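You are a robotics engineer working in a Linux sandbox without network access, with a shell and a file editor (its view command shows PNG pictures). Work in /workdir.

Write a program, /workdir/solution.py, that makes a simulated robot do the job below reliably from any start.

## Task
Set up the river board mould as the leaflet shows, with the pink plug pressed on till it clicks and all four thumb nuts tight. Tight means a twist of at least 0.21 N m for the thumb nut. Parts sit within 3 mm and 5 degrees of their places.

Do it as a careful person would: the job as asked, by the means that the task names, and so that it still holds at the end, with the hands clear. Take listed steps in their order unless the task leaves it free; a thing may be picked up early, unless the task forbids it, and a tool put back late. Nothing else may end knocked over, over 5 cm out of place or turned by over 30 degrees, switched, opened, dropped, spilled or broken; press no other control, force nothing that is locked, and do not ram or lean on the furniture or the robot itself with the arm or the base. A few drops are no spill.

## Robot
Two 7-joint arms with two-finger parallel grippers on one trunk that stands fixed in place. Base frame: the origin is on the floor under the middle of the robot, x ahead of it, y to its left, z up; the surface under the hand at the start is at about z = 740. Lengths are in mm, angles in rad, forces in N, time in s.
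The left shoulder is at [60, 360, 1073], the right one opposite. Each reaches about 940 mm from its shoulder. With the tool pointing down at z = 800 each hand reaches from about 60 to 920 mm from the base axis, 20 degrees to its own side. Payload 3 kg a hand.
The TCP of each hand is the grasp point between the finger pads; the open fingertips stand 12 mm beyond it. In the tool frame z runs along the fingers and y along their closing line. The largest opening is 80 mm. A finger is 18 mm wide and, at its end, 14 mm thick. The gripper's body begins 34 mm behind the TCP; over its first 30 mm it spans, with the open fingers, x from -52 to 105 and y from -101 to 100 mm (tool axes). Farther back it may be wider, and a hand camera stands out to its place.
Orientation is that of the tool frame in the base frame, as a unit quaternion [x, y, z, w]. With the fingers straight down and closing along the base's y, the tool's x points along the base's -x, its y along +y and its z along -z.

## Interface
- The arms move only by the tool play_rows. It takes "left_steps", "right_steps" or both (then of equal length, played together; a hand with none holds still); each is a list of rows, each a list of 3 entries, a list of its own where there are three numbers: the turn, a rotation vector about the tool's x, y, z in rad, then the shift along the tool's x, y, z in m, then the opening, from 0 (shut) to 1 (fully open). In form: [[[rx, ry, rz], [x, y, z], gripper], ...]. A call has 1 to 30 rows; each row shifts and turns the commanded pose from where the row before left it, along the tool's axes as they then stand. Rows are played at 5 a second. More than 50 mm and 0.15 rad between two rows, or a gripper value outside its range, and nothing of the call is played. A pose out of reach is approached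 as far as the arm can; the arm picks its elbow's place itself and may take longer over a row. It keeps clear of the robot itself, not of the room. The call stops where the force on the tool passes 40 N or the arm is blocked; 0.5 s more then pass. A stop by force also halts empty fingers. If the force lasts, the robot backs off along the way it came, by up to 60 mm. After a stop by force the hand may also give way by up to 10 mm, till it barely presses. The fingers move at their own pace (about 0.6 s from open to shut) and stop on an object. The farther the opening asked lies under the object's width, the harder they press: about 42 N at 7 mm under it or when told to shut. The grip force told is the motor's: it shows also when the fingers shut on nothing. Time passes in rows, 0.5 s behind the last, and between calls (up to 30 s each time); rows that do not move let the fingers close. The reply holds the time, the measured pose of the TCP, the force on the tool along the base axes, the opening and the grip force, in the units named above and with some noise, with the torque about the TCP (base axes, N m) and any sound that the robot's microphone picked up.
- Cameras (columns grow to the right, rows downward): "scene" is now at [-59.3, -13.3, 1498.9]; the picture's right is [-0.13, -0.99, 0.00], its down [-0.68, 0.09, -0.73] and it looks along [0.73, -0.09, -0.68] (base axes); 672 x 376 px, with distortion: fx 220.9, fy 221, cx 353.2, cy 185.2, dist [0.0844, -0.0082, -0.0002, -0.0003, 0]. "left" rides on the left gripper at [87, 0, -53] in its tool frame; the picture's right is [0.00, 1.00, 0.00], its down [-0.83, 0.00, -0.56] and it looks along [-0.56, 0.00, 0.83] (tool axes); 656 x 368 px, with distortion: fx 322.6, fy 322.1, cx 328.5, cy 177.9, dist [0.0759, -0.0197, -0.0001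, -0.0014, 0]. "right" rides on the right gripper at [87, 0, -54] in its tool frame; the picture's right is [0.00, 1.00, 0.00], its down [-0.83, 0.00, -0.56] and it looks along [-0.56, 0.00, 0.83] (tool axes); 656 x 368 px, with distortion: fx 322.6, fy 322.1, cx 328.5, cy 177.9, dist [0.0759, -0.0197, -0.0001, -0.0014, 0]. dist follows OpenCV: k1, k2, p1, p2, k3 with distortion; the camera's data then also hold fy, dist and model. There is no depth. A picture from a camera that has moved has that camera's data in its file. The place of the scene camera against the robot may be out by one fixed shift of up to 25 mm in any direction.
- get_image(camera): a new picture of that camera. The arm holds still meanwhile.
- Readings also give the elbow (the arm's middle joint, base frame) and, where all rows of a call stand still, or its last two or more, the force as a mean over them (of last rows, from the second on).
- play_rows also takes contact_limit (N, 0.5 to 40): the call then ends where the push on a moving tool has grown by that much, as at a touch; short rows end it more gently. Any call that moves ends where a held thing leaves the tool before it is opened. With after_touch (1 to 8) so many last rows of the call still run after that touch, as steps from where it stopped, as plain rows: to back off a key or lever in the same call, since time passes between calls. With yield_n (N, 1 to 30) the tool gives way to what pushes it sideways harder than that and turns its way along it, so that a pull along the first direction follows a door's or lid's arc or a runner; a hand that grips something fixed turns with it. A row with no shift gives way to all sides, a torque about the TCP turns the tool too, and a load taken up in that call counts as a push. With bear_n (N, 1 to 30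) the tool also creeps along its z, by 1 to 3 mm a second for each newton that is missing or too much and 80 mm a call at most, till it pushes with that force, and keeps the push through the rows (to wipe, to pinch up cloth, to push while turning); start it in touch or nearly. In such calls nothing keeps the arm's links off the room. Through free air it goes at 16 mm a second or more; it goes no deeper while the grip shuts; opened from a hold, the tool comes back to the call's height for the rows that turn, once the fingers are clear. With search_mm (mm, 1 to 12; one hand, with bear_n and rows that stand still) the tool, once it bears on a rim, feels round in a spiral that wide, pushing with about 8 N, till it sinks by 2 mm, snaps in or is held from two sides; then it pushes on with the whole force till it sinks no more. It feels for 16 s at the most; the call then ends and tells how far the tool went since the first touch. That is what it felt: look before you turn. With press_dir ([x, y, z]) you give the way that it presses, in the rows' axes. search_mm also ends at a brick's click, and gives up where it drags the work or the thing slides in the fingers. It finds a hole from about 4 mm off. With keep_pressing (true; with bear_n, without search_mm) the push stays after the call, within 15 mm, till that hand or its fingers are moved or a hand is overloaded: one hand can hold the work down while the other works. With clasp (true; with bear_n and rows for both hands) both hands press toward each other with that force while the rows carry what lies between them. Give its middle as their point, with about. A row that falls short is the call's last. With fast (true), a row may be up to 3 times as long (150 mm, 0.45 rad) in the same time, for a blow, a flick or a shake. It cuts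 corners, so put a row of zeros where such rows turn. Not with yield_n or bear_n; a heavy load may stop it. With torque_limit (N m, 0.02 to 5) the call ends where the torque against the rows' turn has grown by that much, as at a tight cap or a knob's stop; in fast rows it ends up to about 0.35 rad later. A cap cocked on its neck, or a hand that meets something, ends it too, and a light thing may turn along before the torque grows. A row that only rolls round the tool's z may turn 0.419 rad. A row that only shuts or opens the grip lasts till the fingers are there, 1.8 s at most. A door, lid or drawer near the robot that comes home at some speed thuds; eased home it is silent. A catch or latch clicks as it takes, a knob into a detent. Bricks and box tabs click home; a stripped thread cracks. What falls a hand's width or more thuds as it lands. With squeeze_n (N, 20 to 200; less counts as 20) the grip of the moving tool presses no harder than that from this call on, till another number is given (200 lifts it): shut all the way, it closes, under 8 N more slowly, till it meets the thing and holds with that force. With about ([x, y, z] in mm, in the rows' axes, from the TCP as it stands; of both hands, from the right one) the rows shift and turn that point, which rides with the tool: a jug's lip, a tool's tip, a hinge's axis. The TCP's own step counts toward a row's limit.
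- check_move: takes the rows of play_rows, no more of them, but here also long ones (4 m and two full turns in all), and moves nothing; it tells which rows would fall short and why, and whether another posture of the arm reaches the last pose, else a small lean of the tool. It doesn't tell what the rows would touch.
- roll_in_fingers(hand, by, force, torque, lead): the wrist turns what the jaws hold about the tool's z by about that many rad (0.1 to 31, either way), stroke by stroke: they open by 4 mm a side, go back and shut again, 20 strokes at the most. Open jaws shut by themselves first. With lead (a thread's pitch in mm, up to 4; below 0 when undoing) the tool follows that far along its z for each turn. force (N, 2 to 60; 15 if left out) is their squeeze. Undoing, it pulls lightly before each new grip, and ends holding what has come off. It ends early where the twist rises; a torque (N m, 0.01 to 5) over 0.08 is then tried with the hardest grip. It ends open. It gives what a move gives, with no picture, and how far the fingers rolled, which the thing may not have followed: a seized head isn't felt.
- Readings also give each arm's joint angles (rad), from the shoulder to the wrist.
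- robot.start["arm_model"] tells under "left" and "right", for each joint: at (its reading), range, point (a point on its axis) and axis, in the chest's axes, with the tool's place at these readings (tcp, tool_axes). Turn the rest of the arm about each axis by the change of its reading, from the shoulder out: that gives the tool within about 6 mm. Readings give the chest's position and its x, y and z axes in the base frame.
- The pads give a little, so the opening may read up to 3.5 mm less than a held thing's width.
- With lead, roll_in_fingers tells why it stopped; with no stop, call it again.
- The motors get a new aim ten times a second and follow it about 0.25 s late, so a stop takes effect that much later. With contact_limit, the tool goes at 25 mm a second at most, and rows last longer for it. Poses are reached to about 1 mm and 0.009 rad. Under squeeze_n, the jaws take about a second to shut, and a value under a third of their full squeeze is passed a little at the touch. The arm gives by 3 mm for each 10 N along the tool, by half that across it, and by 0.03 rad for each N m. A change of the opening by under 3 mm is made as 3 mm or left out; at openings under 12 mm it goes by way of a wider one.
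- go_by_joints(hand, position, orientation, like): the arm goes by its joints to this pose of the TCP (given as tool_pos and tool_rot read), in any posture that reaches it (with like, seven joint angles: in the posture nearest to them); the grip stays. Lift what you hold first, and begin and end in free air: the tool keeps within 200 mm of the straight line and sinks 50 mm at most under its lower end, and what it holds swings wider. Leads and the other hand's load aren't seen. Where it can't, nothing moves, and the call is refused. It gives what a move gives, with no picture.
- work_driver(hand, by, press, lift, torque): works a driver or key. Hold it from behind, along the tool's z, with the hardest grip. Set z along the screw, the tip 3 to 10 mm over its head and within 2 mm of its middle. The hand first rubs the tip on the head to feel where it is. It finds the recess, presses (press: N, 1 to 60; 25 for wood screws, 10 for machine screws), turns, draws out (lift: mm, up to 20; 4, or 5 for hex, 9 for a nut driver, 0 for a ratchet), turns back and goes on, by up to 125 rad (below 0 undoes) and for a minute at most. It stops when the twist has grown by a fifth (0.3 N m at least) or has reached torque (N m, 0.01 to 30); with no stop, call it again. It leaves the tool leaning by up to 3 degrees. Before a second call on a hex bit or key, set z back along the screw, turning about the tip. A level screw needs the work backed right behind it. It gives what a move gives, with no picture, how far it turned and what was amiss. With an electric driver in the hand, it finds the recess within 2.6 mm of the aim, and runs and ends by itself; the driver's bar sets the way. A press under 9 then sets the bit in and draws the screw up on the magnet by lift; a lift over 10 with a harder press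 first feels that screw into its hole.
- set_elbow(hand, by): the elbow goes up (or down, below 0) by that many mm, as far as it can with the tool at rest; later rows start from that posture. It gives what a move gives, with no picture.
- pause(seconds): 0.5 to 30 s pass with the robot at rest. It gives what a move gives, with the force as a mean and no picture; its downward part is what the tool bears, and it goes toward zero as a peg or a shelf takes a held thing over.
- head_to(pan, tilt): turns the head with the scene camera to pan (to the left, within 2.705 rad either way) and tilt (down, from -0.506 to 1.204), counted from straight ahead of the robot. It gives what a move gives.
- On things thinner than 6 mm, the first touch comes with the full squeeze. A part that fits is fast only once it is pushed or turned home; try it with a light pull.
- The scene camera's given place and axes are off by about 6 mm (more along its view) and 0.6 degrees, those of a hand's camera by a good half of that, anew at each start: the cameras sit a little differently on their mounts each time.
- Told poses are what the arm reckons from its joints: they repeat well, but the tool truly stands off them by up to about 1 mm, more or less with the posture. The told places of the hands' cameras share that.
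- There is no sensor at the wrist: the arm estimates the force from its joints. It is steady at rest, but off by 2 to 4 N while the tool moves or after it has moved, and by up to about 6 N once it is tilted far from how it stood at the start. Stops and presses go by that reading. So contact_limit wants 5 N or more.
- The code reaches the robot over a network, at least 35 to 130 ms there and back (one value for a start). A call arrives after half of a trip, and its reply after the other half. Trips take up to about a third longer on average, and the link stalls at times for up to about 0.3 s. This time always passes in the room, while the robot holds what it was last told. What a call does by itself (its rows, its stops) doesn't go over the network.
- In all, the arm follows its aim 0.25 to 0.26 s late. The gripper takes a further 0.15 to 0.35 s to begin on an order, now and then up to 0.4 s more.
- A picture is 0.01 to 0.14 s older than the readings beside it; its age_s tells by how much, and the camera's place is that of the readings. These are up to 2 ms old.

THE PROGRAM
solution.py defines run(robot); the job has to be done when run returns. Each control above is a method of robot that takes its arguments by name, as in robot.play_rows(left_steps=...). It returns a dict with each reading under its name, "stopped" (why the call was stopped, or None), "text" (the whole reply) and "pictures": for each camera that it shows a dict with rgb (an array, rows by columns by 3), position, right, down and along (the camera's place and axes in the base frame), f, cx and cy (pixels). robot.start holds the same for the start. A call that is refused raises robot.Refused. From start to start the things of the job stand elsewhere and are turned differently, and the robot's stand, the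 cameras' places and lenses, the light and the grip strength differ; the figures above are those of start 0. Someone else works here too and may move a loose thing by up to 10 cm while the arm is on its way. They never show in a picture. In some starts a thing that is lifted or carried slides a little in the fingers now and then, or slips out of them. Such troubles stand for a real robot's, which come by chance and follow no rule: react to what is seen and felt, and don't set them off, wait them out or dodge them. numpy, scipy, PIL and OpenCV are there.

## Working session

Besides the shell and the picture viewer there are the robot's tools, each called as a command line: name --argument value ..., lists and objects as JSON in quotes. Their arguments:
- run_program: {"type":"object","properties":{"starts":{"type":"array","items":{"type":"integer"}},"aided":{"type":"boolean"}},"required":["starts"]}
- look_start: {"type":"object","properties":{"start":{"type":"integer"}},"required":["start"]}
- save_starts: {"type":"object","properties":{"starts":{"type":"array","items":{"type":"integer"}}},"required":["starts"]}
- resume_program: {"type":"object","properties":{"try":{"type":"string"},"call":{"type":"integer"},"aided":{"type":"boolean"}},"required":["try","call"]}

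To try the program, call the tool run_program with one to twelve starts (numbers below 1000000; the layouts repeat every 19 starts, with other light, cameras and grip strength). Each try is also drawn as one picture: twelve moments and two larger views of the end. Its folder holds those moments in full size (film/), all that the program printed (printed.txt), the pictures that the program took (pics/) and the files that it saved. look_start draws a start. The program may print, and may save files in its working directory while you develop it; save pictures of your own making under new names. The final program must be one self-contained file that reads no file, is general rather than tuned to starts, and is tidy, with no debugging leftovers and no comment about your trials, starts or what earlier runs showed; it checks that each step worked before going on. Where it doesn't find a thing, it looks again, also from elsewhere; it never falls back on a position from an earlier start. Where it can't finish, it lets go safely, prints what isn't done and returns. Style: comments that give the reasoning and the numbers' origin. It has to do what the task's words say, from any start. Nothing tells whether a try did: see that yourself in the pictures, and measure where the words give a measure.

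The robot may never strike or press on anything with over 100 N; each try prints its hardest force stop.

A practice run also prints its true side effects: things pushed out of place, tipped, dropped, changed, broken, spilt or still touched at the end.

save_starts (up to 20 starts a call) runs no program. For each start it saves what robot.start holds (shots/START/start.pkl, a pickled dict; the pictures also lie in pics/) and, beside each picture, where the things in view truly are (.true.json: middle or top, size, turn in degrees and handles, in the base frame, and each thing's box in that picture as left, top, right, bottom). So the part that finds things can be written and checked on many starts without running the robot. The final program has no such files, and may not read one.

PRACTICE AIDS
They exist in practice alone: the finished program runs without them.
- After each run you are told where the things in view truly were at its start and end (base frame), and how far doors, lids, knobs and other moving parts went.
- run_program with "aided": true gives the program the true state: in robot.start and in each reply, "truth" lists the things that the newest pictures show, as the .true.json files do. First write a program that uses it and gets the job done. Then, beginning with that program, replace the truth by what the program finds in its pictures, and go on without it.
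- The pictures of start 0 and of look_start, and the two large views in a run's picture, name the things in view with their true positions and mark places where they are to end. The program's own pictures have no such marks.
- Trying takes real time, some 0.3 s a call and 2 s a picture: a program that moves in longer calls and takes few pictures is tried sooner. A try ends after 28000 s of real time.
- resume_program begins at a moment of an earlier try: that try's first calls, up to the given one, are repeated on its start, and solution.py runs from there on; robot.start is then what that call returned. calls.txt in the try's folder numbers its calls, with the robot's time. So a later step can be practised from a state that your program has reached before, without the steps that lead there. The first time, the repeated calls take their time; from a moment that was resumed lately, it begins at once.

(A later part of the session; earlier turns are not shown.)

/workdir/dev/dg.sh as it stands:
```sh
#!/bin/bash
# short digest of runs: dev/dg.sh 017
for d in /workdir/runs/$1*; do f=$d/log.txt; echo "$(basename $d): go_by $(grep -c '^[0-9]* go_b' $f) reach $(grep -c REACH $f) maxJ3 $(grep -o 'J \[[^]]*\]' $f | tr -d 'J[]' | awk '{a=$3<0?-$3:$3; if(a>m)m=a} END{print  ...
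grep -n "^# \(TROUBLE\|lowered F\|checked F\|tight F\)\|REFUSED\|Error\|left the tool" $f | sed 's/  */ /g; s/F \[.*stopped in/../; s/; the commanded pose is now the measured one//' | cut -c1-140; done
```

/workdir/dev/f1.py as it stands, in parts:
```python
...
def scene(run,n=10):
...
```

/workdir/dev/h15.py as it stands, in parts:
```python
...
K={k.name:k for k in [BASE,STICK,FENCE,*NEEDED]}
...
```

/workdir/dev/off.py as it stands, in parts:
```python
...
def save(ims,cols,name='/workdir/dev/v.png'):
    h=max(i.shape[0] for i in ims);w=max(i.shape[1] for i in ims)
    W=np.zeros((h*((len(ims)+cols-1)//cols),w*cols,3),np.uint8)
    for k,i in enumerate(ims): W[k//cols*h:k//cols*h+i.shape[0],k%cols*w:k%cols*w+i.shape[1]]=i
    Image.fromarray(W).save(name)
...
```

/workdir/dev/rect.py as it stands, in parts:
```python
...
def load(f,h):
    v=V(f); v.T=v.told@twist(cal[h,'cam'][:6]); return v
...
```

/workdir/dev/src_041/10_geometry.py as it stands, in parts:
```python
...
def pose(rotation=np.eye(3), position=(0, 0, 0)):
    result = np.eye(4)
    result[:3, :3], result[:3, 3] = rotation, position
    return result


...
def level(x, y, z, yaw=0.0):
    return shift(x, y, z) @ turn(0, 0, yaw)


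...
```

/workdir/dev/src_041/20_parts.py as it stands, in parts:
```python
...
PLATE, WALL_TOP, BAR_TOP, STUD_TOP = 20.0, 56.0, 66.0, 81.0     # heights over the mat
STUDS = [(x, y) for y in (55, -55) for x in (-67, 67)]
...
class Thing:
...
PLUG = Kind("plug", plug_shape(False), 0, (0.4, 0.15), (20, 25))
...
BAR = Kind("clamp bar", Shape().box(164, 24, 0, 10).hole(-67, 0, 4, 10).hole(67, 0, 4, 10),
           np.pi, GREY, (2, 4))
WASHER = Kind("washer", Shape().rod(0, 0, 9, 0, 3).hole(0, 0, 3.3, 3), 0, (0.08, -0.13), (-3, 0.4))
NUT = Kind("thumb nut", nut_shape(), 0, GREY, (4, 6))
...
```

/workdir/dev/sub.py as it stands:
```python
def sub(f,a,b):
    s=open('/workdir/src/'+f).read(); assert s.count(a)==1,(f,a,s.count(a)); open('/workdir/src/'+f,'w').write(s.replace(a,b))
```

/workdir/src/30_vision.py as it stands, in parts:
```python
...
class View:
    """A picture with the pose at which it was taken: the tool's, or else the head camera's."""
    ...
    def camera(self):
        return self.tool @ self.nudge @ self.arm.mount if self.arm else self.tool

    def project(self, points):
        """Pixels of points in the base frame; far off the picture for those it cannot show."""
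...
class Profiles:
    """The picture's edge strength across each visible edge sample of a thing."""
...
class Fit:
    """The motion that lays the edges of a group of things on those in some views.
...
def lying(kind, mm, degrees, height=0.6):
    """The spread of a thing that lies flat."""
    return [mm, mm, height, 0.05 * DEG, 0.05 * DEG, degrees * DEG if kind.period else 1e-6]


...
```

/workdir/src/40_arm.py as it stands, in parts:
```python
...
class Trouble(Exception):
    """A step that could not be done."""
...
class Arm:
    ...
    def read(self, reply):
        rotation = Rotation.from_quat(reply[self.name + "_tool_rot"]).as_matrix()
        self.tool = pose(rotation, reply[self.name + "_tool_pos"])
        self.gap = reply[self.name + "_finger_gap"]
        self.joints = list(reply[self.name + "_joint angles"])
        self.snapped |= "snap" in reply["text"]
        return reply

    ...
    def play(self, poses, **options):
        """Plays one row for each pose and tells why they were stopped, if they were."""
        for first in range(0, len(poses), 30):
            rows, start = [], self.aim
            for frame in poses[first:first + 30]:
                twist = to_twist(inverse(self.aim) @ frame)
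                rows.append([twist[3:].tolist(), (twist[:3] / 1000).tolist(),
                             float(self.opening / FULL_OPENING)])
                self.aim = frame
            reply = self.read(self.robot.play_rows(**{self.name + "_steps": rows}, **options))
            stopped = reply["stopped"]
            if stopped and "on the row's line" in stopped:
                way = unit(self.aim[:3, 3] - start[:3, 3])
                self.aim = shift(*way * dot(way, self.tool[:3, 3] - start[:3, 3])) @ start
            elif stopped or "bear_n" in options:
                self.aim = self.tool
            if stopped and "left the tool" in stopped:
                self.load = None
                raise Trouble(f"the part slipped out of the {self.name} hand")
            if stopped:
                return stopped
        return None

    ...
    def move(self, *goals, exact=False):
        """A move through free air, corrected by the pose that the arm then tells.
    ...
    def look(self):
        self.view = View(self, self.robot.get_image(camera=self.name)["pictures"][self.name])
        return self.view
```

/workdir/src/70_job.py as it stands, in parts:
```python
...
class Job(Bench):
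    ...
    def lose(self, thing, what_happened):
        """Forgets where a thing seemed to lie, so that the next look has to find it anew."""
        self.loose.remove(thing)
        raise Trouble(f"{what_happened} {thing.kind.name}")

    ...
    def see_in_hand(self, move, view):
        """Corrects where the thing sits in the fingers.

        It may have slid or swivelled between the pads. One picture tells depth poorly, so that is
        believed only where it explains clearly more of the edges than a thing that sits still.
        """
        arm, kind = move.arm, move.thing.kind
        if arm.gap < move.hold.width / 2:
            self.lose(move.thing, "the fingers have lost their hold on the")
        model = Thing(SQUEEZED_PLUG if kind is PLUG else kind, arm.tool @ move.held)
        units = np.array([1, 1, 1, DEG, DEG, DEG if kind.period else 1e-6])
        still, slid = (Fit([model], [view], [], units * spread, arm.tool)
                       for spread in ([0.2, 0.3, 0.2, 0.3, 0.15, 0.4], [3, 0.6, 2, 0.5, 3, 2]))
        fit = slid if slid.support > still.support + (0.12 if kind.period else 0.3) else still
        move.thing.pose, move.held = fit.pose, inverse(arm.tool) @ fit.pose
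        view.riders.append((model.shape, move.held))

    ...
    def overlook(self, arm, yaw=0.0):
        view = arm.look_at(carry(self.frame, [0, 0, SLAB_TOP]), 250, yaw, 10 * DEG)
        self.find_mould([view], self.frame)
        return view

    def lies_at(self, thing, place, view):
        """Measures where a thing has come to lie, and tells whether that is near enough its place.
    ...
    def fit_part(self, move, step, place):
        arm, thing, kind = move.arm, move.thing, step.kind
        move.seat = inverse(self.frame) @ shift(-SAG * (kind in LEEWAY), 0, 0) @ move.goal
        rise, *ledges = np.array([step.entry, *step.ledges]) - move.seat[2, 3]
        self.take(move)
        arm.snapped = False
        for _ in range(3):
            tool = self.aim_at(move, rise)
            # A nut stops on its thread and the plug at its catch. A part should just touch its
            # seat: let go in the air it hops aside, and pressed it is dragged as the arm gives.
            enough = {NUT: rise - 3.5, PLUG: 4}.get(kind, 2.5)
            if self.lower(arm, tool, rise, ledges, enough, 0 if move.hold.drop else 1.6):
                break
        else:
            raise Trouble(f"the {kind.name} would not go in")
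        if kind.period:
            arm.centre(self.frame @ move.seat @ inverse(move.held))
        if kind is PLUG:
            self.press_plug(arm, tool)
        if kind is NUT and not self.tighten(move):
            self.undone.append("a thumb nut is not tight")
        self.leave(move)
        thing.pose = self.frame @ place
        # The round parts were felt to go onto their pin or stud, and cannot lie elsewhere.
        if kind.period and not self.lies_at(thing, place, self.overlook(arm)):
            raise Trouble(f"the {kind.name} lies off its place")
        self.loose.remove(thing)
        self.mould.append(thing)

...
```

View /workdir/runs/043_start67/film.png

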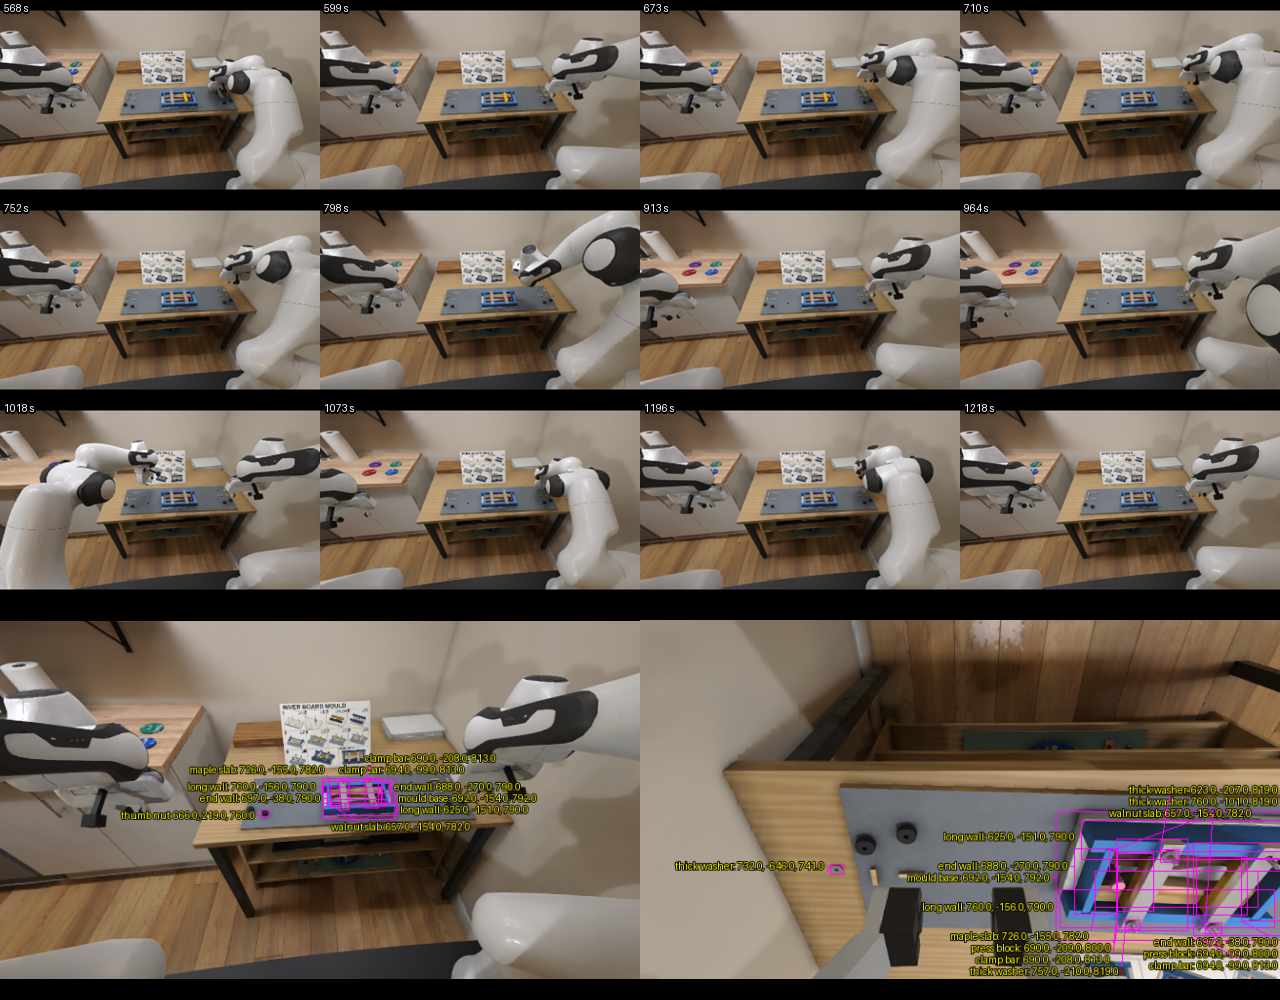

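```bash
cd /workdir; python3 - <<'E'
exec(open('/workdir/dev/sub.py').read())
sub('70_job.py','''        if arm.gap < move.hold.width / 2:
            self.lose(move.thing, "the fingers have lost their hold on the")
''','')
sub('40_arm.py','''                raise Trouble(f"the part slipped out of the {self.name} hand")
''','''                raise Trouble(f"the part slipped out of the {self.name} hand")
            if self.load and self.gap < self.load.hold.width / 2:
                raise Trouble(f"the {self.name} hand has lost its hold on the part")
''')
E
cat > dev/h18.py <<'E'
# washer on / not on its stud, in the high views of aim_at
exec(open('/workdir/dev/h15.py').read().split("if len(sys.argv)")[0])
on,off=[],[]
for d in sorted(glob.glob('/workdir/runs/041*')+glob.glob('/workdir/runs/035*')):
    if '67' in d or '63' in d: continue
    run='%d_%s'%(int(d.split('/')[-1][:3]),d.split('start')[1]); s,R,arms,V=scene(run); idx={r['id']:i for i,r in enumerate(R['views'])}
    g=next(l for l in open(d+'/log.txt') if l.startswith('# gains'))
    for n,x in zip(('right','left'),re.findall(r'\[(.*?)\]',g)): arms[n].gain=np.array(x.split(),np.float32)
    for f in R['fits']:
        G=[Thing(K[n],f['motion']@p) for n,p in f['group']]
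        if f['by']!='find_mould' or sum(t.kind is BAR for t in G)<2 or len(f['views'])>1: continue
        v=V[idx[f['views'][0][0]]]()
        for x,y in STUDS:
            p=G[0].pose@level(x,y,BAR_TOP); here=[t for t in G if norm((t.pose-p)[:3,3])<5]
            if len(here)>1: continue
            fit=Fit([Thing(WASHER,p)],[v],[t for t in G if t not in here],lying(WASHER,.6,.4,.3)); n=Profiles(v,Thing(WASHER,p),[t for t in G if t not in here],3).count
            if n>25: (on if here else off).append((round(float(fit.support),2),run,f['views'][0][0],n,round(norm(v.camera[:3,3]-p[:3,3])),round(v.arm.gap)))
for L in on,off:
    L.sort(); print(len(L),np.percentile([x[0] for x in L],[0,1,5,25,50,75,95,99,100]).round(2))
print(on[:10]); print(off[-6:])
E
timeout 570 python3 dev/h18.py
```

```text
194 [0.03 0.08 0.59 0.92 0.95 0.97 1.   1.   1.  ]
291 [0.07 0.09 0.18 0.26 0.32 0.38 0.47 0.54 0.65]
[(0.03, '35_62', 494, 45, 243, 27), (0.03, '41_73', 445, 40, 240, 27), (0.08, '41_66', 446, 44, 229, 27), (0.1, '41_71', 458, 40, 238, 27), (0.11, '41_68', 451, 40, 240, 27), (0.14, '35_58', 491, 43, 234, 27), (0.15, '41_65', 442, 43, 237, 27), (0.55, '35_64', 392, 42, 162, 27), (0.57, '35_59', 406, 47, 159, 27), (0.58, '41_69', 378, 35, 154, 26)]
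[(0.54, '35_61', 325, 27, 228, 30), (0.54, '41_71', 293, 27, 227, 30), (0.54, '41_74', 332, 27, 228, 30), (0.58, '35_62', 345, 27, 228, 30), (0.6, '41_76', 330, 46, 238, 17), (0.65, '35_61', 327, 27, 227, 30)]
```

```bash
cd /workdir; python3 - <<'E'
exec(open('/workdir/dev/sub.py').read())
sub('70_job.py','''        # The round parts were felt to go onto their pin or stud, and cannot lie elsewhere.
        if kind.period and not self.lies_at(thing, place, self.overlook(arm)):
''','''        # The plug's click and a nut's twist have told that they are on. A washer shows best from
        # right here; all else, and a washer in doubt, is looked at together with the whole mould.
        sure = kind in (PLUG, NUT) or (kind is WASHER and self.lies_at(thing, place, arm.look()))
        if not sure and not self.lies_at(thing, place, self.overlook(arm)):
''')
E
awk 'length>100' src/*.py; dev/build.sh dev/log.py dev/x3.py; cp -r src dev/src_044
```

```text
1938 solution.py
imports ok
```

run_program --starts '[77,78,79,80,81,82,83,84,85,86,87,88]'

```text
start 77: the program ran to its end; ended at 1531 s after 505 calls; force stops 0; side effects: none; picture: runs/044_start77/film.png
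truly, at the start (base frame, mm): mould base middle [710.0, -176.0, 792.0], turned -94.0 degrees; long wall middle [768.0, 6.0, 770.0], turned 176.0 degrees; end wall middle [847.0, 130.0, 770.0], turned -94.0 degrees; walnut slab middle [747.0, 70.0, 762.0], turned -4.0 degrees; press block middle [697.0, 140.0, 760.0], turned -94.0 degrees; clamp bar middle [825.0, 187.0, 765.0], turned -94.0 degrees; long wall middle [743.0, -365.0, 770.0], turned -4.0 degrees; end wall middle [804.0, -498.0, 770.0], turned -94.0 degrees; maple slab middle [713.0, -426.0, 762.0], turned 176.0 degrees; press block middle [654.0, -488.0, 760.0], turned -94.0 degrees; clamp bar middle [775.0, -552.0, 765.0], turned -94.0 degrees; thick washer middle [794.0, 247.0, 761.0], turned -94.0 degrees; thick washer middle [859.0, 243.0, 761.0], turned -94.0 degrees; thick washer middle [736.0, -607.0, 761.0], turned -94.0 degrees; thick washer middle [801.0, -611.0, 761.0], turned -94.0 degrees; thumb nut middle [698.0, 197.0, 760.0], turned -4.0 degrees
truly, at the end (base frame, mm): mould base middle [708.0, -177.0, 792.0], turned -94.0 degrees; long wall middle [641.0, -173.0, 790.0], turned -94.0 degrees; end wall middle [717.0, -62.0, 790.0], turned -94.0 degrees; walnut slab middle [674.0, -174.0, 782.0], turned -94.0 degrees; press block middle [705.0, -233.0, 800.0], turned -94.0 degrees; clamp bar middle [712.0, -122.0, 813.0], turned -94.0 degrees; long wall middle [776.0, -182.0, 790.0], turned 86.0 degrees; end wall middle [700.0, -293.0, 790.0], turned -94.0 degrees; maple slab middle [742.0, -179.0, 782.0], turned 86.0 degrees; press block middle [712.0, -121.0, 800.0], turned -94.0 degrees; clamp bar middle [705.0, -232.0, 813.0], turned -94.0 degrees; thick washer middle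 [646.0, -117.0, 819.0], turned -125.0 degrees; thick washer middle [638.0, -227.0, 819.0], turned -139.0 degrees; thick washer middle [779.0, -127.0, 819.0], turned -59.0 degrees; thick washer middle [772.0, -237.0, 819.0], turned -60.0 degrees; thumb nut middle [646.0, -117.0, 829.0], turned -49.0 degrees
The mould is set up.

start 78: the program ran to its end; ended at 971 s after 331 calls; force stops 0; side effects: none; picture: runs/044_start78/film.png
truly, at the start (base frame, mm): mould base middle [703.0, -154.0, 792.0], turned -91.0 degrees; long wall middle [750.0, 31.0, 770.0], turned 179.0 degrees; end wall middle [821.0, 160.0, 770.0], turned -91.0 degrees; walnut slab middle [725.0, 94.0, 762.0], turned -1.0 degrees; press block middle [671.0, 161.0, 760.0], turned -91.0 degrees; clamp bar middle [797.0, 215.0, 765.0], turned -91.0 degrees; long wall middle [746.0, -340.0, 770.0], turned -1.0 degrees; end wall middle [815.0, -470.0, 770.0], turned -91.0 degrees; maple slab middle [721.0, -404.0, 762.0], turned 179.0 degrees; press block middle [665.0, -469.0, 760.0], turned -91.0 degrees; clamp bar middle [790.0, -525.0, 765.0], turned -91.0 degrees; thick washer middle [762.0, 273.0, 761.0], turned -91.0 degrees; thick washer middle [827.0, 273.0, 761.0], turned -91.0 degrees; thick washer middle [754.0, -583.0, 761.0], turned -91.0 degrees; thick washer middle [819.0, -583.0, 761.0], turned -91.0 degrees; thumb nut middle [669.0, 218.0, 760.0], turned -1.0 degrees
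truly, at the end (base frame, mm): mould base middle [703.0, -154.0, 792.0], turned -91.0 degrees; long wall middle [750.0, 52.0, 762.0], turned 179.0 degrees; end wall middle [821.0, 160.0, 770.0], turned -91.0 degrees; walnut slab middle [668.0, -153.0, 782.0], turned -91.0 degrees; press block middle [671.0, 161.0, 760.0], turned -91.0 degrees; clamp bar middle [797.0, 215.0, 765.0], turned -91.0 degrees; long wall middle [770.0, -155.0, 790.0], turned 89.0 degrees; end wall middle [815.0, -470.0, 770.0], turned -91.0 degrees; maple slab middle [736.0, -155.0, 782.0], turned 90.0 degrees; press block middle [665.0, -469.0, 760.0], turned -91.0 degrees; clamp bar middle [790.0, -525.0, 765.0], turned -91.0 degrees; thick washer middle [754.0, -583.0, 761.0], turned -91.0 degrees; thick washer middle [819.0, -583.0, 761.0], turned -91.0 degrees; thumb nut middle [669.0, 218.0, 760.0], turned -1.0 degrees; thumb nut middle [692.0, 277.0, 760.0], turned -1.0 degrees; thumb nut middle [662.0, -526.0, 760.0], turned -1.0 degrees
Trying again: the walnut slab is not where it was.
Trying again: the part slipped out of the left hand.
Trying again: no long wall is to be seen.
Trying again: no long wall is to be seen.
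Trying again: no long wall is to be seen.
Trying again: no long wall is to be seen.
Trying again: no long wall is to be seen.
Not done: no long wall is to be seen; 1 x long wall not put in; 2 x end wall not put in; 2 x press block not put in; 2 x clamp bar not put in; 4 x washer not put in; 4 x thumb nut not put in.

start 79: the program ran to its end; ended at 1577 s after 525 calls; force stops 0; side effects: none; picture: runs/044_start79/film.png
truly, at the start (base frame, mm): mould base middle [708.0, -159.0, 792.0], turned -93.0 degrees; long wall middle [764.0, 25.0, 770.0], turned 177.0 degrees; end wall middle [841.0, 149.0, 770.0], turned -93.0 degrees; walnut slab middle [743.0, 89.0, 762.0], turned -3.0 degrees; press block middle [691.0, 158.0, 760.0], turned -93.0 degrees; clamp bar middle [819.0, 206.0, 765.0], turned -93.0 degrees; long wall middle [743.0, -347.0, 770.0], turned -3.0 degrees; end wall middle [805.0, -480.0, 770.0], turned -93.0 degrees; maple slab middle [714.0, -409.0, 762.0], turned 177.0 degrees; press block middle [655.0, -471.0, 760.0], turned -93.0 degrees; clamp bar middle [777.0, -533.0, 765.0], turned -93.0 degrees; thick washer middle [788.0, 266.0, 761.0], turned -93.0 degrees; thick washer middle [853.0, 262.0, 761.0], turned -93.0 degrees; thick washer middle [739.0, -589.0, 761.0], turned -93.0 degrees; thick washer middle [803.0, -593.0, 761.0], turned -93.0 degrees; thumb nut middle [692.0, 215.0, 760.0], turned -3.0 degrees
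truly, at the end (base frame, mm): mould base middle [707.0, -158.0, 792.0], turned -93.0 degrees; long wall middle [640.0, -155.0, 790.0], turned -93.0 degrees; end wall middle [715.0, -43.0, 790.0], turned -93.0 degrees; walnut slab middle [672.0, -158.0, 782.0], turned -93.0 degrees; press block middle [710.0, -103.0, 800.0], turned -93.0 degrees; clamp bar middle [709.0, -103.0, 813.0], turned -93.0 degrees; long wall middle [774.0, -163.0, 790.0], turned 86.0 degrees; end wall middle [701.0, -274.0, 790.0], turned -93.0 degrees; maple slab middle [740.0, -161.0, 782.0], turned 87.0 degrees; press block middle [704.0, -213.0, 800.0], turned -93.0 degrees; clamp bar middle [704.0, -213.0, 813.0], turned -93.0 degrees; thick washer middle [643.0, -100.0, 819.0], turned -123.0 degrees; thick washer middle [637.0, -209.0, 819.0], turned -139.0 degrees; thick washer middle [777.0, -108.0, 819.0], turned -43.0 degrees; thick washer middle [771.0, -217.0, 819.0], turned -53.0 degrees; thumb nut middle [777.0, -107.0, 829.0], turned -158.0 degrees
Trying again: the part slipped out of the right hand.
The mould is set up.

start 80: the program ran to its end; ended at 1703 s after 549 calls; force stops 0; side effects: none; picture: runs/044_start80/film.png
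truly, at the start (base frame, mm): mould base middle [730.0, -166.0, 792.0], turned -88.0 degrees; long wall middle [769.0, 21.0, 770.0], turned -178.0 degrees; end wall middle [834.0, 152.0, 770.0], turned -88.0 degrees; walnut slab middle [741.0, 83.0, 762.0], turned 2.0 degrees; press block middle [684.0, 147.0, 760.0], turned -88.0 degrees; clamp bar middle [807.0, 207.0, 765.0], turned -88.0 degrees; long wall middle [782.0, -351.0, 770.0], turned 2.0 degrees; end wall middle [857.0, -477.0, 770.0], turned -88.0 degrees; maple slab middle [759.0, -415.0, 762.0], turned -178.0 degrees; press block middle [707.0, -483.0, 760.0], turned -88.0 degrees; clamp bar middle [834.0, -533.0, 765.0], turned -88.0 degrees; thick washer middle [770.0, 263.0, 761.0], turned -88.0 degrees; thick washer middle [835.0, 266.0, 761.0], turned -88.0 degrees; thick washer middle [801.0, -592.0, 761.0], turned -88.0 degrees; thick washer middle [866.0, -590.0, 761.0], turned -88.0 degrees; thumb nut middle [679.0, 204.0, 760.0], turned 2.0 degrees
truly, at the end (base frame, mm): mould base middle [728.0, -166.0, 792.0], turned -88.0 degrees; long wall middle [661.0, -168.0, 790.0], turned -88.0 degrees; end wall middle [724.0, -50.0, 790.0], turned -88.0 degrees; walnut slab middle [693.0, -168.0, 782.0], turned -88.0 degrees; press block middle [730.0, -221.0, 800.0], turned -88.0 degrees; clamp bar middle [726.0, -111.0, 813.0], turned -88.0 degrees; long wall middle [796.0, -163.0, 790.0], turned 92.0 degrees; end wall middle [731.0, -281.0, 790.0], turned -88.0 degrees; maple slab middle [762.0, -165.0, 782.0], turned 92.0 degrees; press block middle [726.0, -111.0, 800.0], turned -88.0 degrees; clamp bar middle [730.0, -221.0, 813.0], turned -88.0 degrees; thick washer middle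 [659.0, -114.0, 819.0], turned -121.0 degrees; thick washer middle [664.0, -224.0, 819.0], turned -113.0 degrees; thick washer middle [797.0, -219.0, 819.0], turned -53.0 degrees; thick washer middle [793.0, -109.0, 819.0], turned -51.0 degrees; thumb nut middle [659.0, -114.0, 829.0], turned -60.0 degrees
Trying again: the walnut slab is not where it was.
The mould is set up.

start 81: the program ran to its end; ended at 1580 s after 517 calls; force stops 0; side effects: none; picture: runs/044_start81/film.png
truly, at the start (base frame, mm): mould base middle [714.0, -136.0, 792.0], turned -92.0 degrees; long wall middle [767.0, 48.0, 770.0], turned 178.0 degrees; end wall middle [842.0, 174.0, 770.0], turned -92.0 degrees; walnut slab middle [744.0, 112.0, 762.0], turned -2.0 degrees; press block middle [692.0, 180.0, 760.0], turned -92.0 degrees; clamp bar middle [819.0, 230.0, 765.0], turned -92.0 degrees; long wall middle [752.0, -324.0, 770.0], turned -2.0 degrees; end wall middle [816.0, -455.0, 770.0], turned -92.0 degrees; maple slab middle [724.0, -386.0, 762.0], turned 178.0 degrees; press block middle [666.0, -449.0, 760.0], turned -92.0 degrees; clamp bar middle [789.0, -509.0, 765.0], turned -92.0 degrees; thick washer middle [786.0, 290.0, 761.0], turned -92.0 degrees; thick washer middle [851.0, 287.0, 761.0], turned -92.0 degrees; thick washer middle [752.0, -566.0, 761.0], turned -92.0 degrees; thick washer middle [817.0, -568.0, 761.0], turned -92.0 degrees; thumb nut middle [691.0, 237.0, 760.0], turned -2.0 degrees
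truly, at the end (base frame, mm): mould base middle [710.0, -136.0, 792.0], turned -92.0 degrees; long wall middle [643.0, -134.0, 790.0], turned -92.0 degrees; end wall middle [715.0, -20.0, 790.0], turned -92.0 degrees; walnut slab middle [675.0, -135.0, 782.0], turned -92.0 degrees; press block middle [712.0, -81.0, 800.0], turned -92.0 degrees; clamp bar middle [713.0, -81.0, 813.0], turned -92.0 degrees; long wall middle [778.0, -138.0, 790.0], turned 88.0 degrees; end wall middle [706.0, -252.0, 790.0], turned -92.0 degrees; maple slab middle [744.0, -137.0, 782.0], turned 88.0 degrees; press block middle [708.0, -191.0, 800.0], turned -92.0 degrees; clamp bar middle [708.0, -190.0, 813.0], turned -92.0 degrees; thick washer middle [646.0, -78.0, 819.0], turned -123.0 degrees; thick washer middle [642.0, -188.0, 819.0], turned -137.0 degrees; thick washer middle [775.0, -193.0, 819.0], turned -56.0 degrees; thick washer middle [779.0, -83.0, 819.0], turned -46.0 degrees; thumb nut middle [779.0, -83.0, 829.0], turned -156.0 degrees
The mould is set up.

start 82: the program ran to its end; ended at 1788 s after 581 calls; force stops 0; side effects: none; picture: runs/044_start82/film.png
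truly, at the start (base frame, mm): mould base middle [732.0, -133.0, 792.0], turned -92.0 degrees; long wall middle [782.0, 51.0, 770.0], turned 178.0 degrees; end wall middle [856.0, 178.0, 770.0], turned -92.0 degrees; walnut slab middle [759.0, 115.0, 762.0], turned -2.0 degrees; press block middle [706.0, 183.0, 760.0], turned -92.0 degrees; clamp bar middle [833.0, 234.0, 765.0], turned -92.0 degrees; long wall middle [771.0, -320.0, 770.0], turned -2.0 degrees; end wall middle [837.0, -451.0, 770.0], turned -92.0 degrees; maple slab middle [744.0, -383.0, 762.0], turned 178.0 degrees; press block middle [687.0, -447.0, 760.0], turned -92.0 degrees; clamp bar middle [811.0, -506.0, 765.0], turned -92.0 degrees; thick washer middle [800.0, 293.0, 761.0], turned -92.0 degrees; thick washer middle [865.0, 291.0, 761.0], turned -92.0 degrees; thick washer middle [774.0, -563.0, 761.0], turned -92.0 degrees; thick washer middle [839.0, -565.0, 761.0], turned -92.0 degrees; thumb nut middle [705.0, 240.0, 760.0], turned -2.0 degrees
truly, at the end (base frame, mm): mould base middle [729.0, -133.0, 792.0], turned -92.0 degrees; long wall middle [662.0, -131.0, 790.0], turned -91.0 degrees; end wall middle [732.0, -18.0, 790.0], turned -92.0 degrees; walnut slab middle [694.0, -133.0, 782.0], turned -92.0 degrees; press block middle [731.0, -78.0, 800.0], turned -92.0 degrees; clamp bar middle [730.0, -79.0, 813.0], turned -91.0 degrees; long wall middle [796.0, -135.0, 790.0], turned 88.0 degrees; end wall middle [726.0, -249.0, 790.0], turned -92.0 degrees; maple slab middle [764.0, -134.0, 782.0], turned 88.0 degrees; press block middle [728.0, -188.0, 800.0], turned -91.0 degrees; clamp bar middle [727.0, -188.0, 813.0], turned -92.0 degrees; thick washer middle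 [664.0, -77.0, 819.0], turned -122.0 degrees; thick washer middle [661.0, -186.0, 819.0], turned -136.0 degrees; thick washer middle [794.0, -190.0, 819.0], turned -53.0 degrees; thick washer middle [798.0, -80.0, 819.0], turned -51.0 degrees; thumb nut middle [798.0, -80.0, 829.0], turned -140.0 degrees
Trying again: the part slipped out of the right hand.
Trying again: the press block is not where it was.
Trying again: the part slipped out of the right hand.
The mould is set up.

start 83: the program ran to its end; ended at 1245 s after 476 calls; force stops 0; side effects: none; picture: runs/044_start83/film.png
truly, at the start (base frame, mm): mould base middle [722.0, -154.0, 792.0], turned -90.0 degrees; long wall middle [766.0, 32.0, 770.0], turned -180.0 degrees; end wall middle [836.0, 162.0, 770.0], turned -90.0 degrees; walnut slab middle [741.0, 95.0, 762.0], turned 0.0 degrees; press block middle [686.0, 161.0, 760.0], turned -90.0 degrees; clamp bar middle [810.0, 216.0, 765.0], turned -90.0 degrees; long wall middle [768.0, -340.0, 770.0], turned 0.0 degrees; end wall middle [838.0, -468.0, 770.0], turned -90.0 degrees; maple slab middle [743.0, -403.0, 762.0], turned -180.0 degrees; press block middle [688.0, -469.0, 760.0], turned -90.0 degrees; clamp bar middle [813.0, -524.0, 765.0], turned -90.0 degrees; thick washer middle [775.0, 274.0, 761.0], turned -90.0 degrees; thick washer middle [840.0, 275.0, 761.0], turned -90.0 degrees; thick washer middle [778.0, -582.0, 761.0], turned -90.0 degrees; thick washer middle [843.0, -581.0, 761.0], turned -90.0 degrees; thumb nut middle [682.0, 218.0, 760.0], turned 0.0 degrees
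truly, at the end (base frame, mm): mould base middle [722.0, -154.0, 792.0], turned -90.0 degrees; long wall middle [655.0, -155.0, 790.0], turned -89.0 degrees; end wall middle [721.0, -38.0, 790.0], turned -90.0 degrees; walnut slab middle [686.0, -153.0, 782.0], turned -90.0 degrees; press block middle [686.0, 161.0, 760.0], turned -90.0 degrees; clamp bar middle [810.0, 216.0, 765.0], turned -90.0 degrees; long wall middle [789.0, -154.0, 790.0], turned 90.0 degrees; end wall middle [808.0, -436.0, 758.0], turned -179.0 degrees; maple slab middle [756.0, -153.0, 782.0], turned 90.0 degrees; press block middle [686.0, -470.0, 760.0], turned -91.0 degrees; clamp bar middle [813.0, -524.0, 765.0], turned -90.0 degrees; thick washer middle [778.0, -582.0, 761.0], turned -90.0 degrees; thick washer middle [843.0, -581.0, 761.0], turned -90.0 degrees; thumb nut middle [682.0, 218.0, 760.0], turned 0.0 degrees; thumb nut middle [705.0, 277.0, 760.0], turned 0.0 degrees; thumb nut middle [685.0, -526.0, 760.0], turned 0.0 degrees
Trying again: the walnut slab is not where it was.
Trying again: the walnut slab lies off its place.
Trying again: the mould is not to be seen.
Trying again: the part slipped out of the right hand.
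Trying again: no end wall is to be seen.
Trying again: no end wall is to be seen.
Trying again: no end wall is to be seen.
Trying again: no end wall is to be seen.
Trying again: no end wall is to be seen.
Trying again: no end wall is to be seen.
Not done: no end wall is to be seen; 1 x end wall not put in; 2 x press block not put in; 2 x clamp bar not put in; 4 x washer not put in; 4 x thumb nut not put in.

start 84: the program ran to its end; ended at 1662 s after 575 calls; force stops 0; side effects: none; picture: runs/044_start84/film.png
truly, at the start (base frame, mm): mould base middle [728.0, -125.0, 792.0], turned -89.0 degrees; long wall middle [771.0, 62.0, 770.0], turned -179.0 degrees; end wall middle [840.0, 192.0, 770.0], turned -89.0 degrees; walnut slab middle [745.0, 124.0, 762.0], turned 1.0 degrees; press block middle [690.0, 190.0, 760.0], turned -89.0 degrees; clamp bar middle [814.0, 247.0, 765.0], turned -89.0 degrees; long wall middle [776.0, -310.0, 770.0], turned 1.0 degrees; end wall middle [847.0, -438.0, 770.0], turned -89.0 degrees; maple slab middle [752.0, -374.0, 762.0], turned -179.0 degrees; press block middle [697.0, -440.0, 760.0], turned -89.0 degrees; clamp bar middle [823.0, -493.0, 765.0], turned -89.0 degrees; thick washer middle [778.0, 304.0, 761.0], turned -89.0 degrees; thick washer middle [843.0, 305.0, 761.0], turned -89.0 degrees; thick washer middle [789.0, -552.0, 761.0], turned -89.0 degrees; thick washer middle [854.0, -551.0, 761.0], turned -89.0 degrees; thumb nut middle [686.0, 247.0, 760.0], turned 1.0 degrees
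truly, at the end (base frame, mm): mould base middle [726.0, -124.0, 792.0], turned -90.0 degrees; long wall middle [659.0, -125.0, 790.0], turned -89.0 degrees; end wall middle [725.0, -8.0, 790.0], turned -90.0 degrees; walnut slab middle [691.0, -124.0, 782.0], turned -90.0 degrees; press block middle [725.0, -70.0, 800.0], turned -89.0 degrees; clamp bar middle [725.0, -70.0, 813.0], turned -89.0 degrees; long wall middle [793.0, -124.0, 790.0], turned 91.0 degrees; end wall middle [728.0, -241.0, 790.0], turned -90.0 degrees; maple slab middle [760.0, -124.0, 782.0], turned 91.0 degrees; press block middle [727.0, -179.0, 800.0], turned -90.0 degrees; clamp bar middle [726.0, -179.0, 813.0], turned -90.0 degrees; thick washer middle [659.0, -70.0, 819.0], turned -120.0 degrees; thick washer middle [659.0, -180.0, 819.0], turned -135.0 degrees; thick washer middle [794.0, -178.0, 819.0], turned -56.0 degrees; thick washer middle [792.0, -69.0, 819.0], turned -58.0 degrees; thumb nut middle [659.0, -70.0, 829.0], turned -41.0 degrees
Trying again: the walnut slab lies off its place.
Trying again: the thumb nut is not where it was.
The mould is set up.

start 85: the program ran to its end; ended at 1570 s after 516 calls; force stops 0; side effects: none; picture: runs/044_start85/film.png
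truly, at the start (base frame, mm): mould base middle [719.0, -124.0, 792.0], turned -90.0 degrees; long wall middle [765.0, 62.0, 770.0], turned 180.0 degrees; end wall middle [836.0, 190.0, 770.0], turned -90.0 degrees; walnut slab middle [741.0, 125.0, 762.0], turned 0.0 degrees; press block middle [686.0, 191.0, 760.0], turned -90.0 degrees; clamp bar middle [812.0, 245.0, 765.0], turned -90.0 degrees; long wall middle [763.0, -310.0, 770.0], turned 0.0 degrees; end wall middle [832.0, -440.0, 770.0], turned -90.0 degrees; maple slab middle [737.0, -373.0, 762.0], turned 180.0 degrees; press block middle [682.0, -439.0, 760.0], turned -90.0 degrees; clamp bar middle [806.0, -495.0, 765.0], turned -90.0 degrees; thick washer middle [777.0, 304.0, 761.0], turned -90.0 degrees; thick washer middle [842.0, 303.0, 761.0], turned -90.0 degrees; thick washer middle [771.0, -552.0, 761.0], turned -90.0 degrees; thick washer middle [836.0, -553.0, 761.0], turned -90.0 degrees; thumb nut middle [684.0, 248.0, 760.0], turned 0.0 degrees
truly, at the end (base frame, mm): mould base middle [717.0, -123.0, 792.0], turned -90.0 degrees; long wall middle [649.0, -122.0, 790.0], turned -90.0 degrees; end wall middle [717.0, -7.0, 790.0], turned -90.0 degrees; walnut slab middle [682.0, -123.0, 782.0], turned -90.0 degrees; press block middle [717.0, -68.0, 800.0], turned -90.0 degrees; clamp bar middle [717.0, -68.0, 813.0], turned -90.0 degrees; long wall middle [784.0, -123.0, 790.0], turned 90.0 degrees; end wall middle [717.0, -239.0, 790.0], turned -90.0 degrees; maple slab middle [751.0, -124.0, 782.0], turned 89.0 degrees; press block middle [717.0, -178.0, 800.0], turned -90.0 degrees; clamp bar middle [716.0, -178.0, 813.0], turned -90.0 degrees; thick washer middle [651.0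, -68.0, 819.0], turned -120.0 degrees; thick washer middle [649.0, -177.0, 819.0], turned -136.0 degrees; thick washer middle [784.0, -178.0, 819.0], turned -52.0 degrees; thick washer middle [784.0, -68.0, 819.0], turned -59.0 degrees; thumb nut middle [784.0, -69.0, 829.0], turned -137.0 degrees
The mould is set up.

start 86: the program ran to its end; ended at 1609 s after 527 calls; force stops 0; side effects: none; picture: runs/044_start86/film.png
truly, at the start (base frame, mm): mould base middle [692.0, -154.0, 792.0], turned -92.0 degrees; long wall middle [743.0, 30.0, 770.0], turned 178.0 degrees; end wall middle [818.0, 157.0, 770.0], turned -92.0 degrees; walnut slab middle [720.0, 93.0, 762.0], turned -2.0 degrees; press block middle [668.0, 162.0, 760.0], turned -92.0 degrees; clamp bar middle [794.0, 212.0, 765.0], turned -92.0 degrees; long wall middle [731.0, -342.0, 770.0], turned -2.0 degrees; end wall middle [797.0, -473.0, 770.0], turned -92.0 degrees; maple slab middle [704.0, -404.0, 762.0], turned 178.0 degrees; press block middle [647.0, -468.0, 760.0], turned -92.0 degrees; clamp bar middle [770.0, -527.0, 765.0], turned -92.0 degrees; thick washer middle [761.0, 272.0, 761.0], turned -92.0 degrees; thick washer middle [826.0, 269.0, 761.0], turned -92.0 degrees; thick washer middle [733.0, -584.0, 761.0], turned -92.0 degrees; thick washer middle [798.0, -586.0, 761.0], turned -92.0 degrees; thumb nut middle [666.0, 219.0, 760.0], turned -2.0 degrees
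truly, at the end (base frame, mm): mould base middle [691.0, -154.0, 792.0], turned -92.0 degrees; long wall middle [624.0, -152.0, 790.0], turned -93.0 degrees; end wall middle [696.0, -39.0, 790.0], turned -92.0 degrees; walnut slab middle [656.0, -154.0, 782.0], turned -92.0 degrees; press block middle [693.0, -100.0, 800.0], turned -92.0 degrees; clamp bar middle [693.0, -100.0, 813.0], turned -92.0 degrees; long wall middle [758.0, -158.0, 790.0], turned 88.0 degrees; end wall middle [687.0, -270.0, 790.0], turned -92.0 degrees; maple slab middle [724.0, -156.0, 782.0], turned 88.0 degrees; press block middle [689.0, -209.0, 800.0], turned -92.0 degrees; clamp bar middle [688.0, -210.0, 813.0], turned -92.0 degrees; thick washer middle [626.0, -96.0, 819.0], turned -123.0 degrees; thick washer middle [622.0, -206.0, 819.0], turned -137.0 degrees; thick washer middle [760.0, -101.0, 819.0], turned -61.0 degrees; thick washer middle [756.0, -212.0, 819.0], turned -57.0 degrees; thumb nut middle [626.0, -97.0, 829.0], turned -50.0 degrees
Trying again: the part slipped out of the right hand.
The mould is set up.

start 87: the program ran to its end; ended at 838 s after 305 calls; force stops 0; side effects: none; picture: runs/044_start87/film.png
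truly, at the start (base frame, mm): mould base middle [716.0, -136.0, 792.0], turned -94.0 degrees; long wall middle [773.0, 46.0, 770.0], turned 176.0 degrees; end wall middle [851.0, 170.0, 770.0], turned -94.0 degrees; walnut slab middle [752.0, 110.0, 762.0], turned -4.0 degrees; press block middle [702.0, 180.0, 760.0], turned -94.0 degrees; clamp bar middle [830.0, 227.0, 765.0], turned -94.0 degrees; long wall middle [749.0, -325.0, 770.0], turned -4.0 degrees; end wall middle [810.0, -458.0, 770.0], turned -94.0 degrees; maple slab middle [720.0, -387.0, 762.0], turned 176.0 degrees; press block middle [660.0, -449.0, 760.0], turned -94.0 degrees; clamp bar middle [782.0, -512.0, 765.0], turned -94.0 degrees; thick washer middle [799.0, 287.0, 761.0], turned -94.0 degrees; thick washer middle [864.0, 283.0, 761.0], turned -94.0 degrees; thick washer middle [743.0, -567.0, 761.0], turned -94.0 degrees; thick washer middle [808.0, -571.0, 761.0], turned -94.0 degrees; thumb nut middle [703.0, 237.0, 760.0], turned -4.0 degrees
truly, at the end (base frame, mm): mould base middle [716.0, -136.0, 792.0], turned -94.0 degrees; long wall middle [726.0, -9.0, 784.0], turned -94.0 degrees; end wall middle [851.0, 170.0, 770.0], turned -94.0 degrees; walnut slab middle [680.0, -135.0, 782.0], turned -93.0 degrees; press block middle [702.0, 180.0, 760.0], turned -94.0 degrees; clamp bar middle [830.0, 227.0, 765.0], turned -94.0 degrees; long wall middle [783.0, -141.0, 790.0], turned 86.0 degrees; end wall middle [810.0, -458.0, 770.0], turned -94.0 degrees; maple slab middle [751.0, -139.0, 782.0], turned 85.0 degrees; press block middle [660.0, -448.0, 760.0], turned -94.0 degrees; clamp bar middle [782.0, -512.0, 765.0], turned -94.0 degrees; thick washer middle [743.0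, -567.0, 761.0], turned -94.0 degrees; thick washer middle [808.0, -571.0, 761.0], turned -94.0 degrees; thumb nut middle [703.0, 237.0, 760.0], turned -4.0 degrees; thumb nut middle [729.0, 295.0, 760.0], turned -4.0 degrees; thumb nut middle [654.0, -505.0, 760.0], turned -4.0 degrees
Trying again: the part slipped out of the left hand.
Trying again: the part slipped out of the left hand.
Trying again: no long wall is to be seen.
Trying again: no long wall is to be seen.
Trying again: no long wall is to be seen.
Trying again: no long wall is to be seen.
Not done: no long wall is to be seen; 1 x long wall not put in; 2 x end wall not put in; 2 x press block not put in; 2 x clamp bar not put in; 4 x washer not put in; 4 x thumb nut not put in.

start 88: the program ran to its end; ended at 873 s after 294 calls; force stops 1, the hardest at 40 N; side effects: none; picture: runs/044_start88/film.png
truly, at the start (base frame, mm): mould base middle [706.0, -121.0, 792.0], turned -87.0 degrees; long wall middle [740.0, 68.0, 770.0], turned -177.0 degrees; end wall middle [803.0, 200.0, 770.0], turned -87.0 degrees; walnut slab middle [712.0, 129.0, 762.0], turned 3.0 degrees; press block middle [653.0, 192.0, 760.0], turned -87.0 degrees; clamp bar middle [774.0, 254.0, 765.0], turned -87.0 degrees; long wall middle [762.0, -304.0, 770.0], turned 3.0 degrees; end wall middle [839.0, -429.0, 770.0], turned -87.0 degrees; maple slab middle [741.0, -368.0, 762.0], turned -177.0 degrees; press block middle [690.0, -437.0, 760.0], turned -87.0 degrees; clamp bar middle [818.0, -485.0, 765.0], turned -87.0 degrees; thick washer middle [736.0, 310.0, 761.0], turned -87.0 degrees; thick washer middle [801.0, 314.0, 761.0], turned -87.0 degrees; thick washer middle [786.0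, -545.0, 761.0], turned -87.0 degrees; thick washer middle [851.0, -541.0, 761.0], turned -87.0 degrees; thumb nut middle [647.0, 248.0, 760.0], turned 3.0 degrees
truly, at the end (base frame, mm): mould base middle [707.0, -121.0, 792.0], turned -87.0 degrees; long wall middle [740.0, 68.0, 770.0], turned -177.0 degrees; end wall middle [803.0, 200.0, 770.0], turned -87.0 degrees; walnut slab middle [671.0, -122.0, 782.0], turned -86.0 degrees; press block middle [653.0, 192.0, 760.0], turned -87.0 degrees; clamp bar middle [774.0, 254.0, 765.0], turned -87.0 degrees; long wall middle [762.0, -304.0, 770.0], turned 3.0 degrees; end wall middle [839.0, -429.0, 770.0], turned -87.0 degrees; maple slab middle [750.0, -159.0, 782.0], turned 104.0 degrees; press block middle [690.0, -437.0, 760.0], turned -87.0 degrees; clamp bar middle [818.0, -485.0, 765.0], turned -87.0 degrees; thick washer middle [736.0, 310.0, 761.0], turned -87.0 degrees; thick washer middle [801.0, 314.0, 761.0], turned -87.0 degrees; thick washer middle [786.0, -545.0, 761.0], turned -87.0 degrees; thick washer middle [851.0, -541.0, 761.0], turned -87.0 degrees; thumb nut middle [647.0, 248.0, 760.0], turned 3.0 degrees
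Trying again: the walnut slab lies off its place.
Trying again: the part slipped out of the right hand.
Trying again: no maple slab is to be seen.
Trying again: no maple slab is to be seen.
Trying again: no maple slab is to be seen.
Trying again: no maple slab is to be seen.
Trying again: the maple slab is not where it was.
Not done: the maple slab is not where it was; 1 x maple slab not put in; 2 x long wall not put in; 2 x end wall not put in; 2 x press block not put in; 2 x clamp bar not put in; 4 x washer not put in; 4 x thumb nut not put in.
```

```bash
cd /workdir
dev/dg.sh 044 | grep -v "TROUBLE choose" | cut -c1-135; grep -h "checked . washer" runs/044*/log.txt | awk '{print $3,$NF}' | sort | uniq -c | head -5
```

```text
044_start77: go_by 17 reach 0 maxJ3 0.7 tight 4 0 thuds
044_start78: go_by 15 reach 0 maxJ3 0.7 tight 0 0 thuds
75:# TROUBLE take the walnut slab is not where it was
229:146 play {left: 10} t 326.7 [750.2 31.4 884.3] .. row 9 (left hand): the held thing left the tool 
230:# TROUBLE take the part slipped out of the left hand
044_start79: go_by 5 reach 0 maxJ3 0.8 tight 4 0 thuds
114:74 play {right: 11} t 171.9 [ 704.8 -404.4 804.5] .. row 5 (right hand): the held thing left the tool 
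115:# TROUBLE take the part slipped out of the right hand
044_start80: go_by 6 reach 0 maxJ3 0.8 tight 4 0 thuds
74:# TROUBLE take the walnut slab is not where it was
044_start81: go_by 9 reach 0 maxJ3 0.8 tight 4 0 thuds
044_start82: go_by 8 reach 0 maxJ3 0.8 tight 4 1 thuds
244:148 play {right: 10} t 324.4 [ 810.9 -452.6 832.3] .. row 6 (right hand): the held thing left the tool 
245:# TROUBLE take the part slipped out of the right hand
365:# TROUBLE take the press block is not where it was
791:476 play {right: 11} t 1103.4 [ 682.2 -504.3 886.6] .. row 11 (right hand): the held thing left the tool heard: thud
792:# TROUBLE take the part slipped out of the right hand
044_start83: go_by 26 reach 0 maxJ3 0.7 tight 0 0 thuds
78:# TROUBLE take the walnut slab is not where it was
138:# checked False walnut slab [ 1.72 -0.39 -0.39 -0. 0. 0.6 ] sup 1.00
139:# TROUBLE fit_part the walnut slab lies off its place
155:# TROUBLE survey_again the mould is not to be seen
349:225 play {right: 10} t 482.1 [ 812.7 -467.7 887.5] .. row 9 (right hand): the held thing left the tool 
350:# TROUBLE take the part slipped out of the right hand
044_start84: go_by 9 reach 0 maxJ3 0.7 tight 4 0 thuds
106:# checked False walnut slab [ 2.35 0.61 -0.44 -0. 0. -0.22] sup 0.93
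107:# TROUBLE fit_part the walnut slab lies off its place
814:# TROUBLE take the thumb nut is not where it was
044_start85: go_by 8 reach 0 maxJ3 0.8 tight 4 0 thuds
044_start86: go_by 6 reach 0 maxJ3 0.7 tight 4 0 thuds
157:99 play {right: 10} t 214.4 [ 730. -341.4 868.4] .. row 8 (right hand): the held thing left the tool 
158:# TROUBLE take the part slipped out of the right hand
044_start87: go_by 12 reach 0 maxJ3 0.8 tight 0 0 thuds
201:124 play {left: 10} t 261.1 [768.2 46.3 825.3] .. row 5 (left hand): the held thing left the tool 
202:# TROUBLE take the part slipped out of the left hand
237:151 play {left: 16} t 320.6 [724.7 -54.7 885.1] .. row 10 (left hand): the held thing left the tool 
238:# TROUBLE fit_part the part slipped out of the left hand
044_start88: go_by 13 reach 0 maxJ3 0.9 tight 0 0 thuds
105:# checked False walnut slab [ 1.97 -0.1 -0.1 -0. 0. -0.48] sup 0.99
106:# TROUBLE fit_part the walnut slab lies off its place
177:113 play {right: 16} t 249.7 [ 696.5 -134. 888.1] .. row 13 (right hand): the held thing left the tool stops so far: 1, the hardest
178:# TROUBLE fit_part the part slipped out of the right hand
355:# TROUBLE take the maple slab is not where it was
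380:# TROUBLE take the maple slab is not where it was
```

```bash
cd /workdir; cat > dev/h19.py <<'E'
# last pictures of runs that show a base-frame point: RUN:x,y,z ...
exec(open('/workdir/dev/off.py').read()); ims=[]
for a in sys.argv[1:]:
    run,P=a.split(':'); n=0
    for f in sorted(glob.glob('/workdir/runs/%s/pics/*t.json'%run))[::-1][:14]:
        p=json.load(open(f)); p['rgb']=np.array(Image.open(f[:-4]+'png').convert('RGB')); v=View(None,p); c=v.project(np.array(eval(P),float))
        if abs(c[0]-328)<170 and abs(c[1]-170)<90 and n<2:
            x=int(np.clip(c[0],230,426)); ims.append(cv2.resize(p['rgb'][:300,x-230:x+230],None,fx=1.2,fy=1.2)); n+=1
    ims+=[np.zeros((2,2,3),np.uint8)]*(2-n)
save(ims,2)
E
python3 dev/h19.py 044_start78:750,52,762 044_start83:808,-436,758 044_start87:726,-9,784 044_start88:750,-159,782
```

```text
(no output)
```

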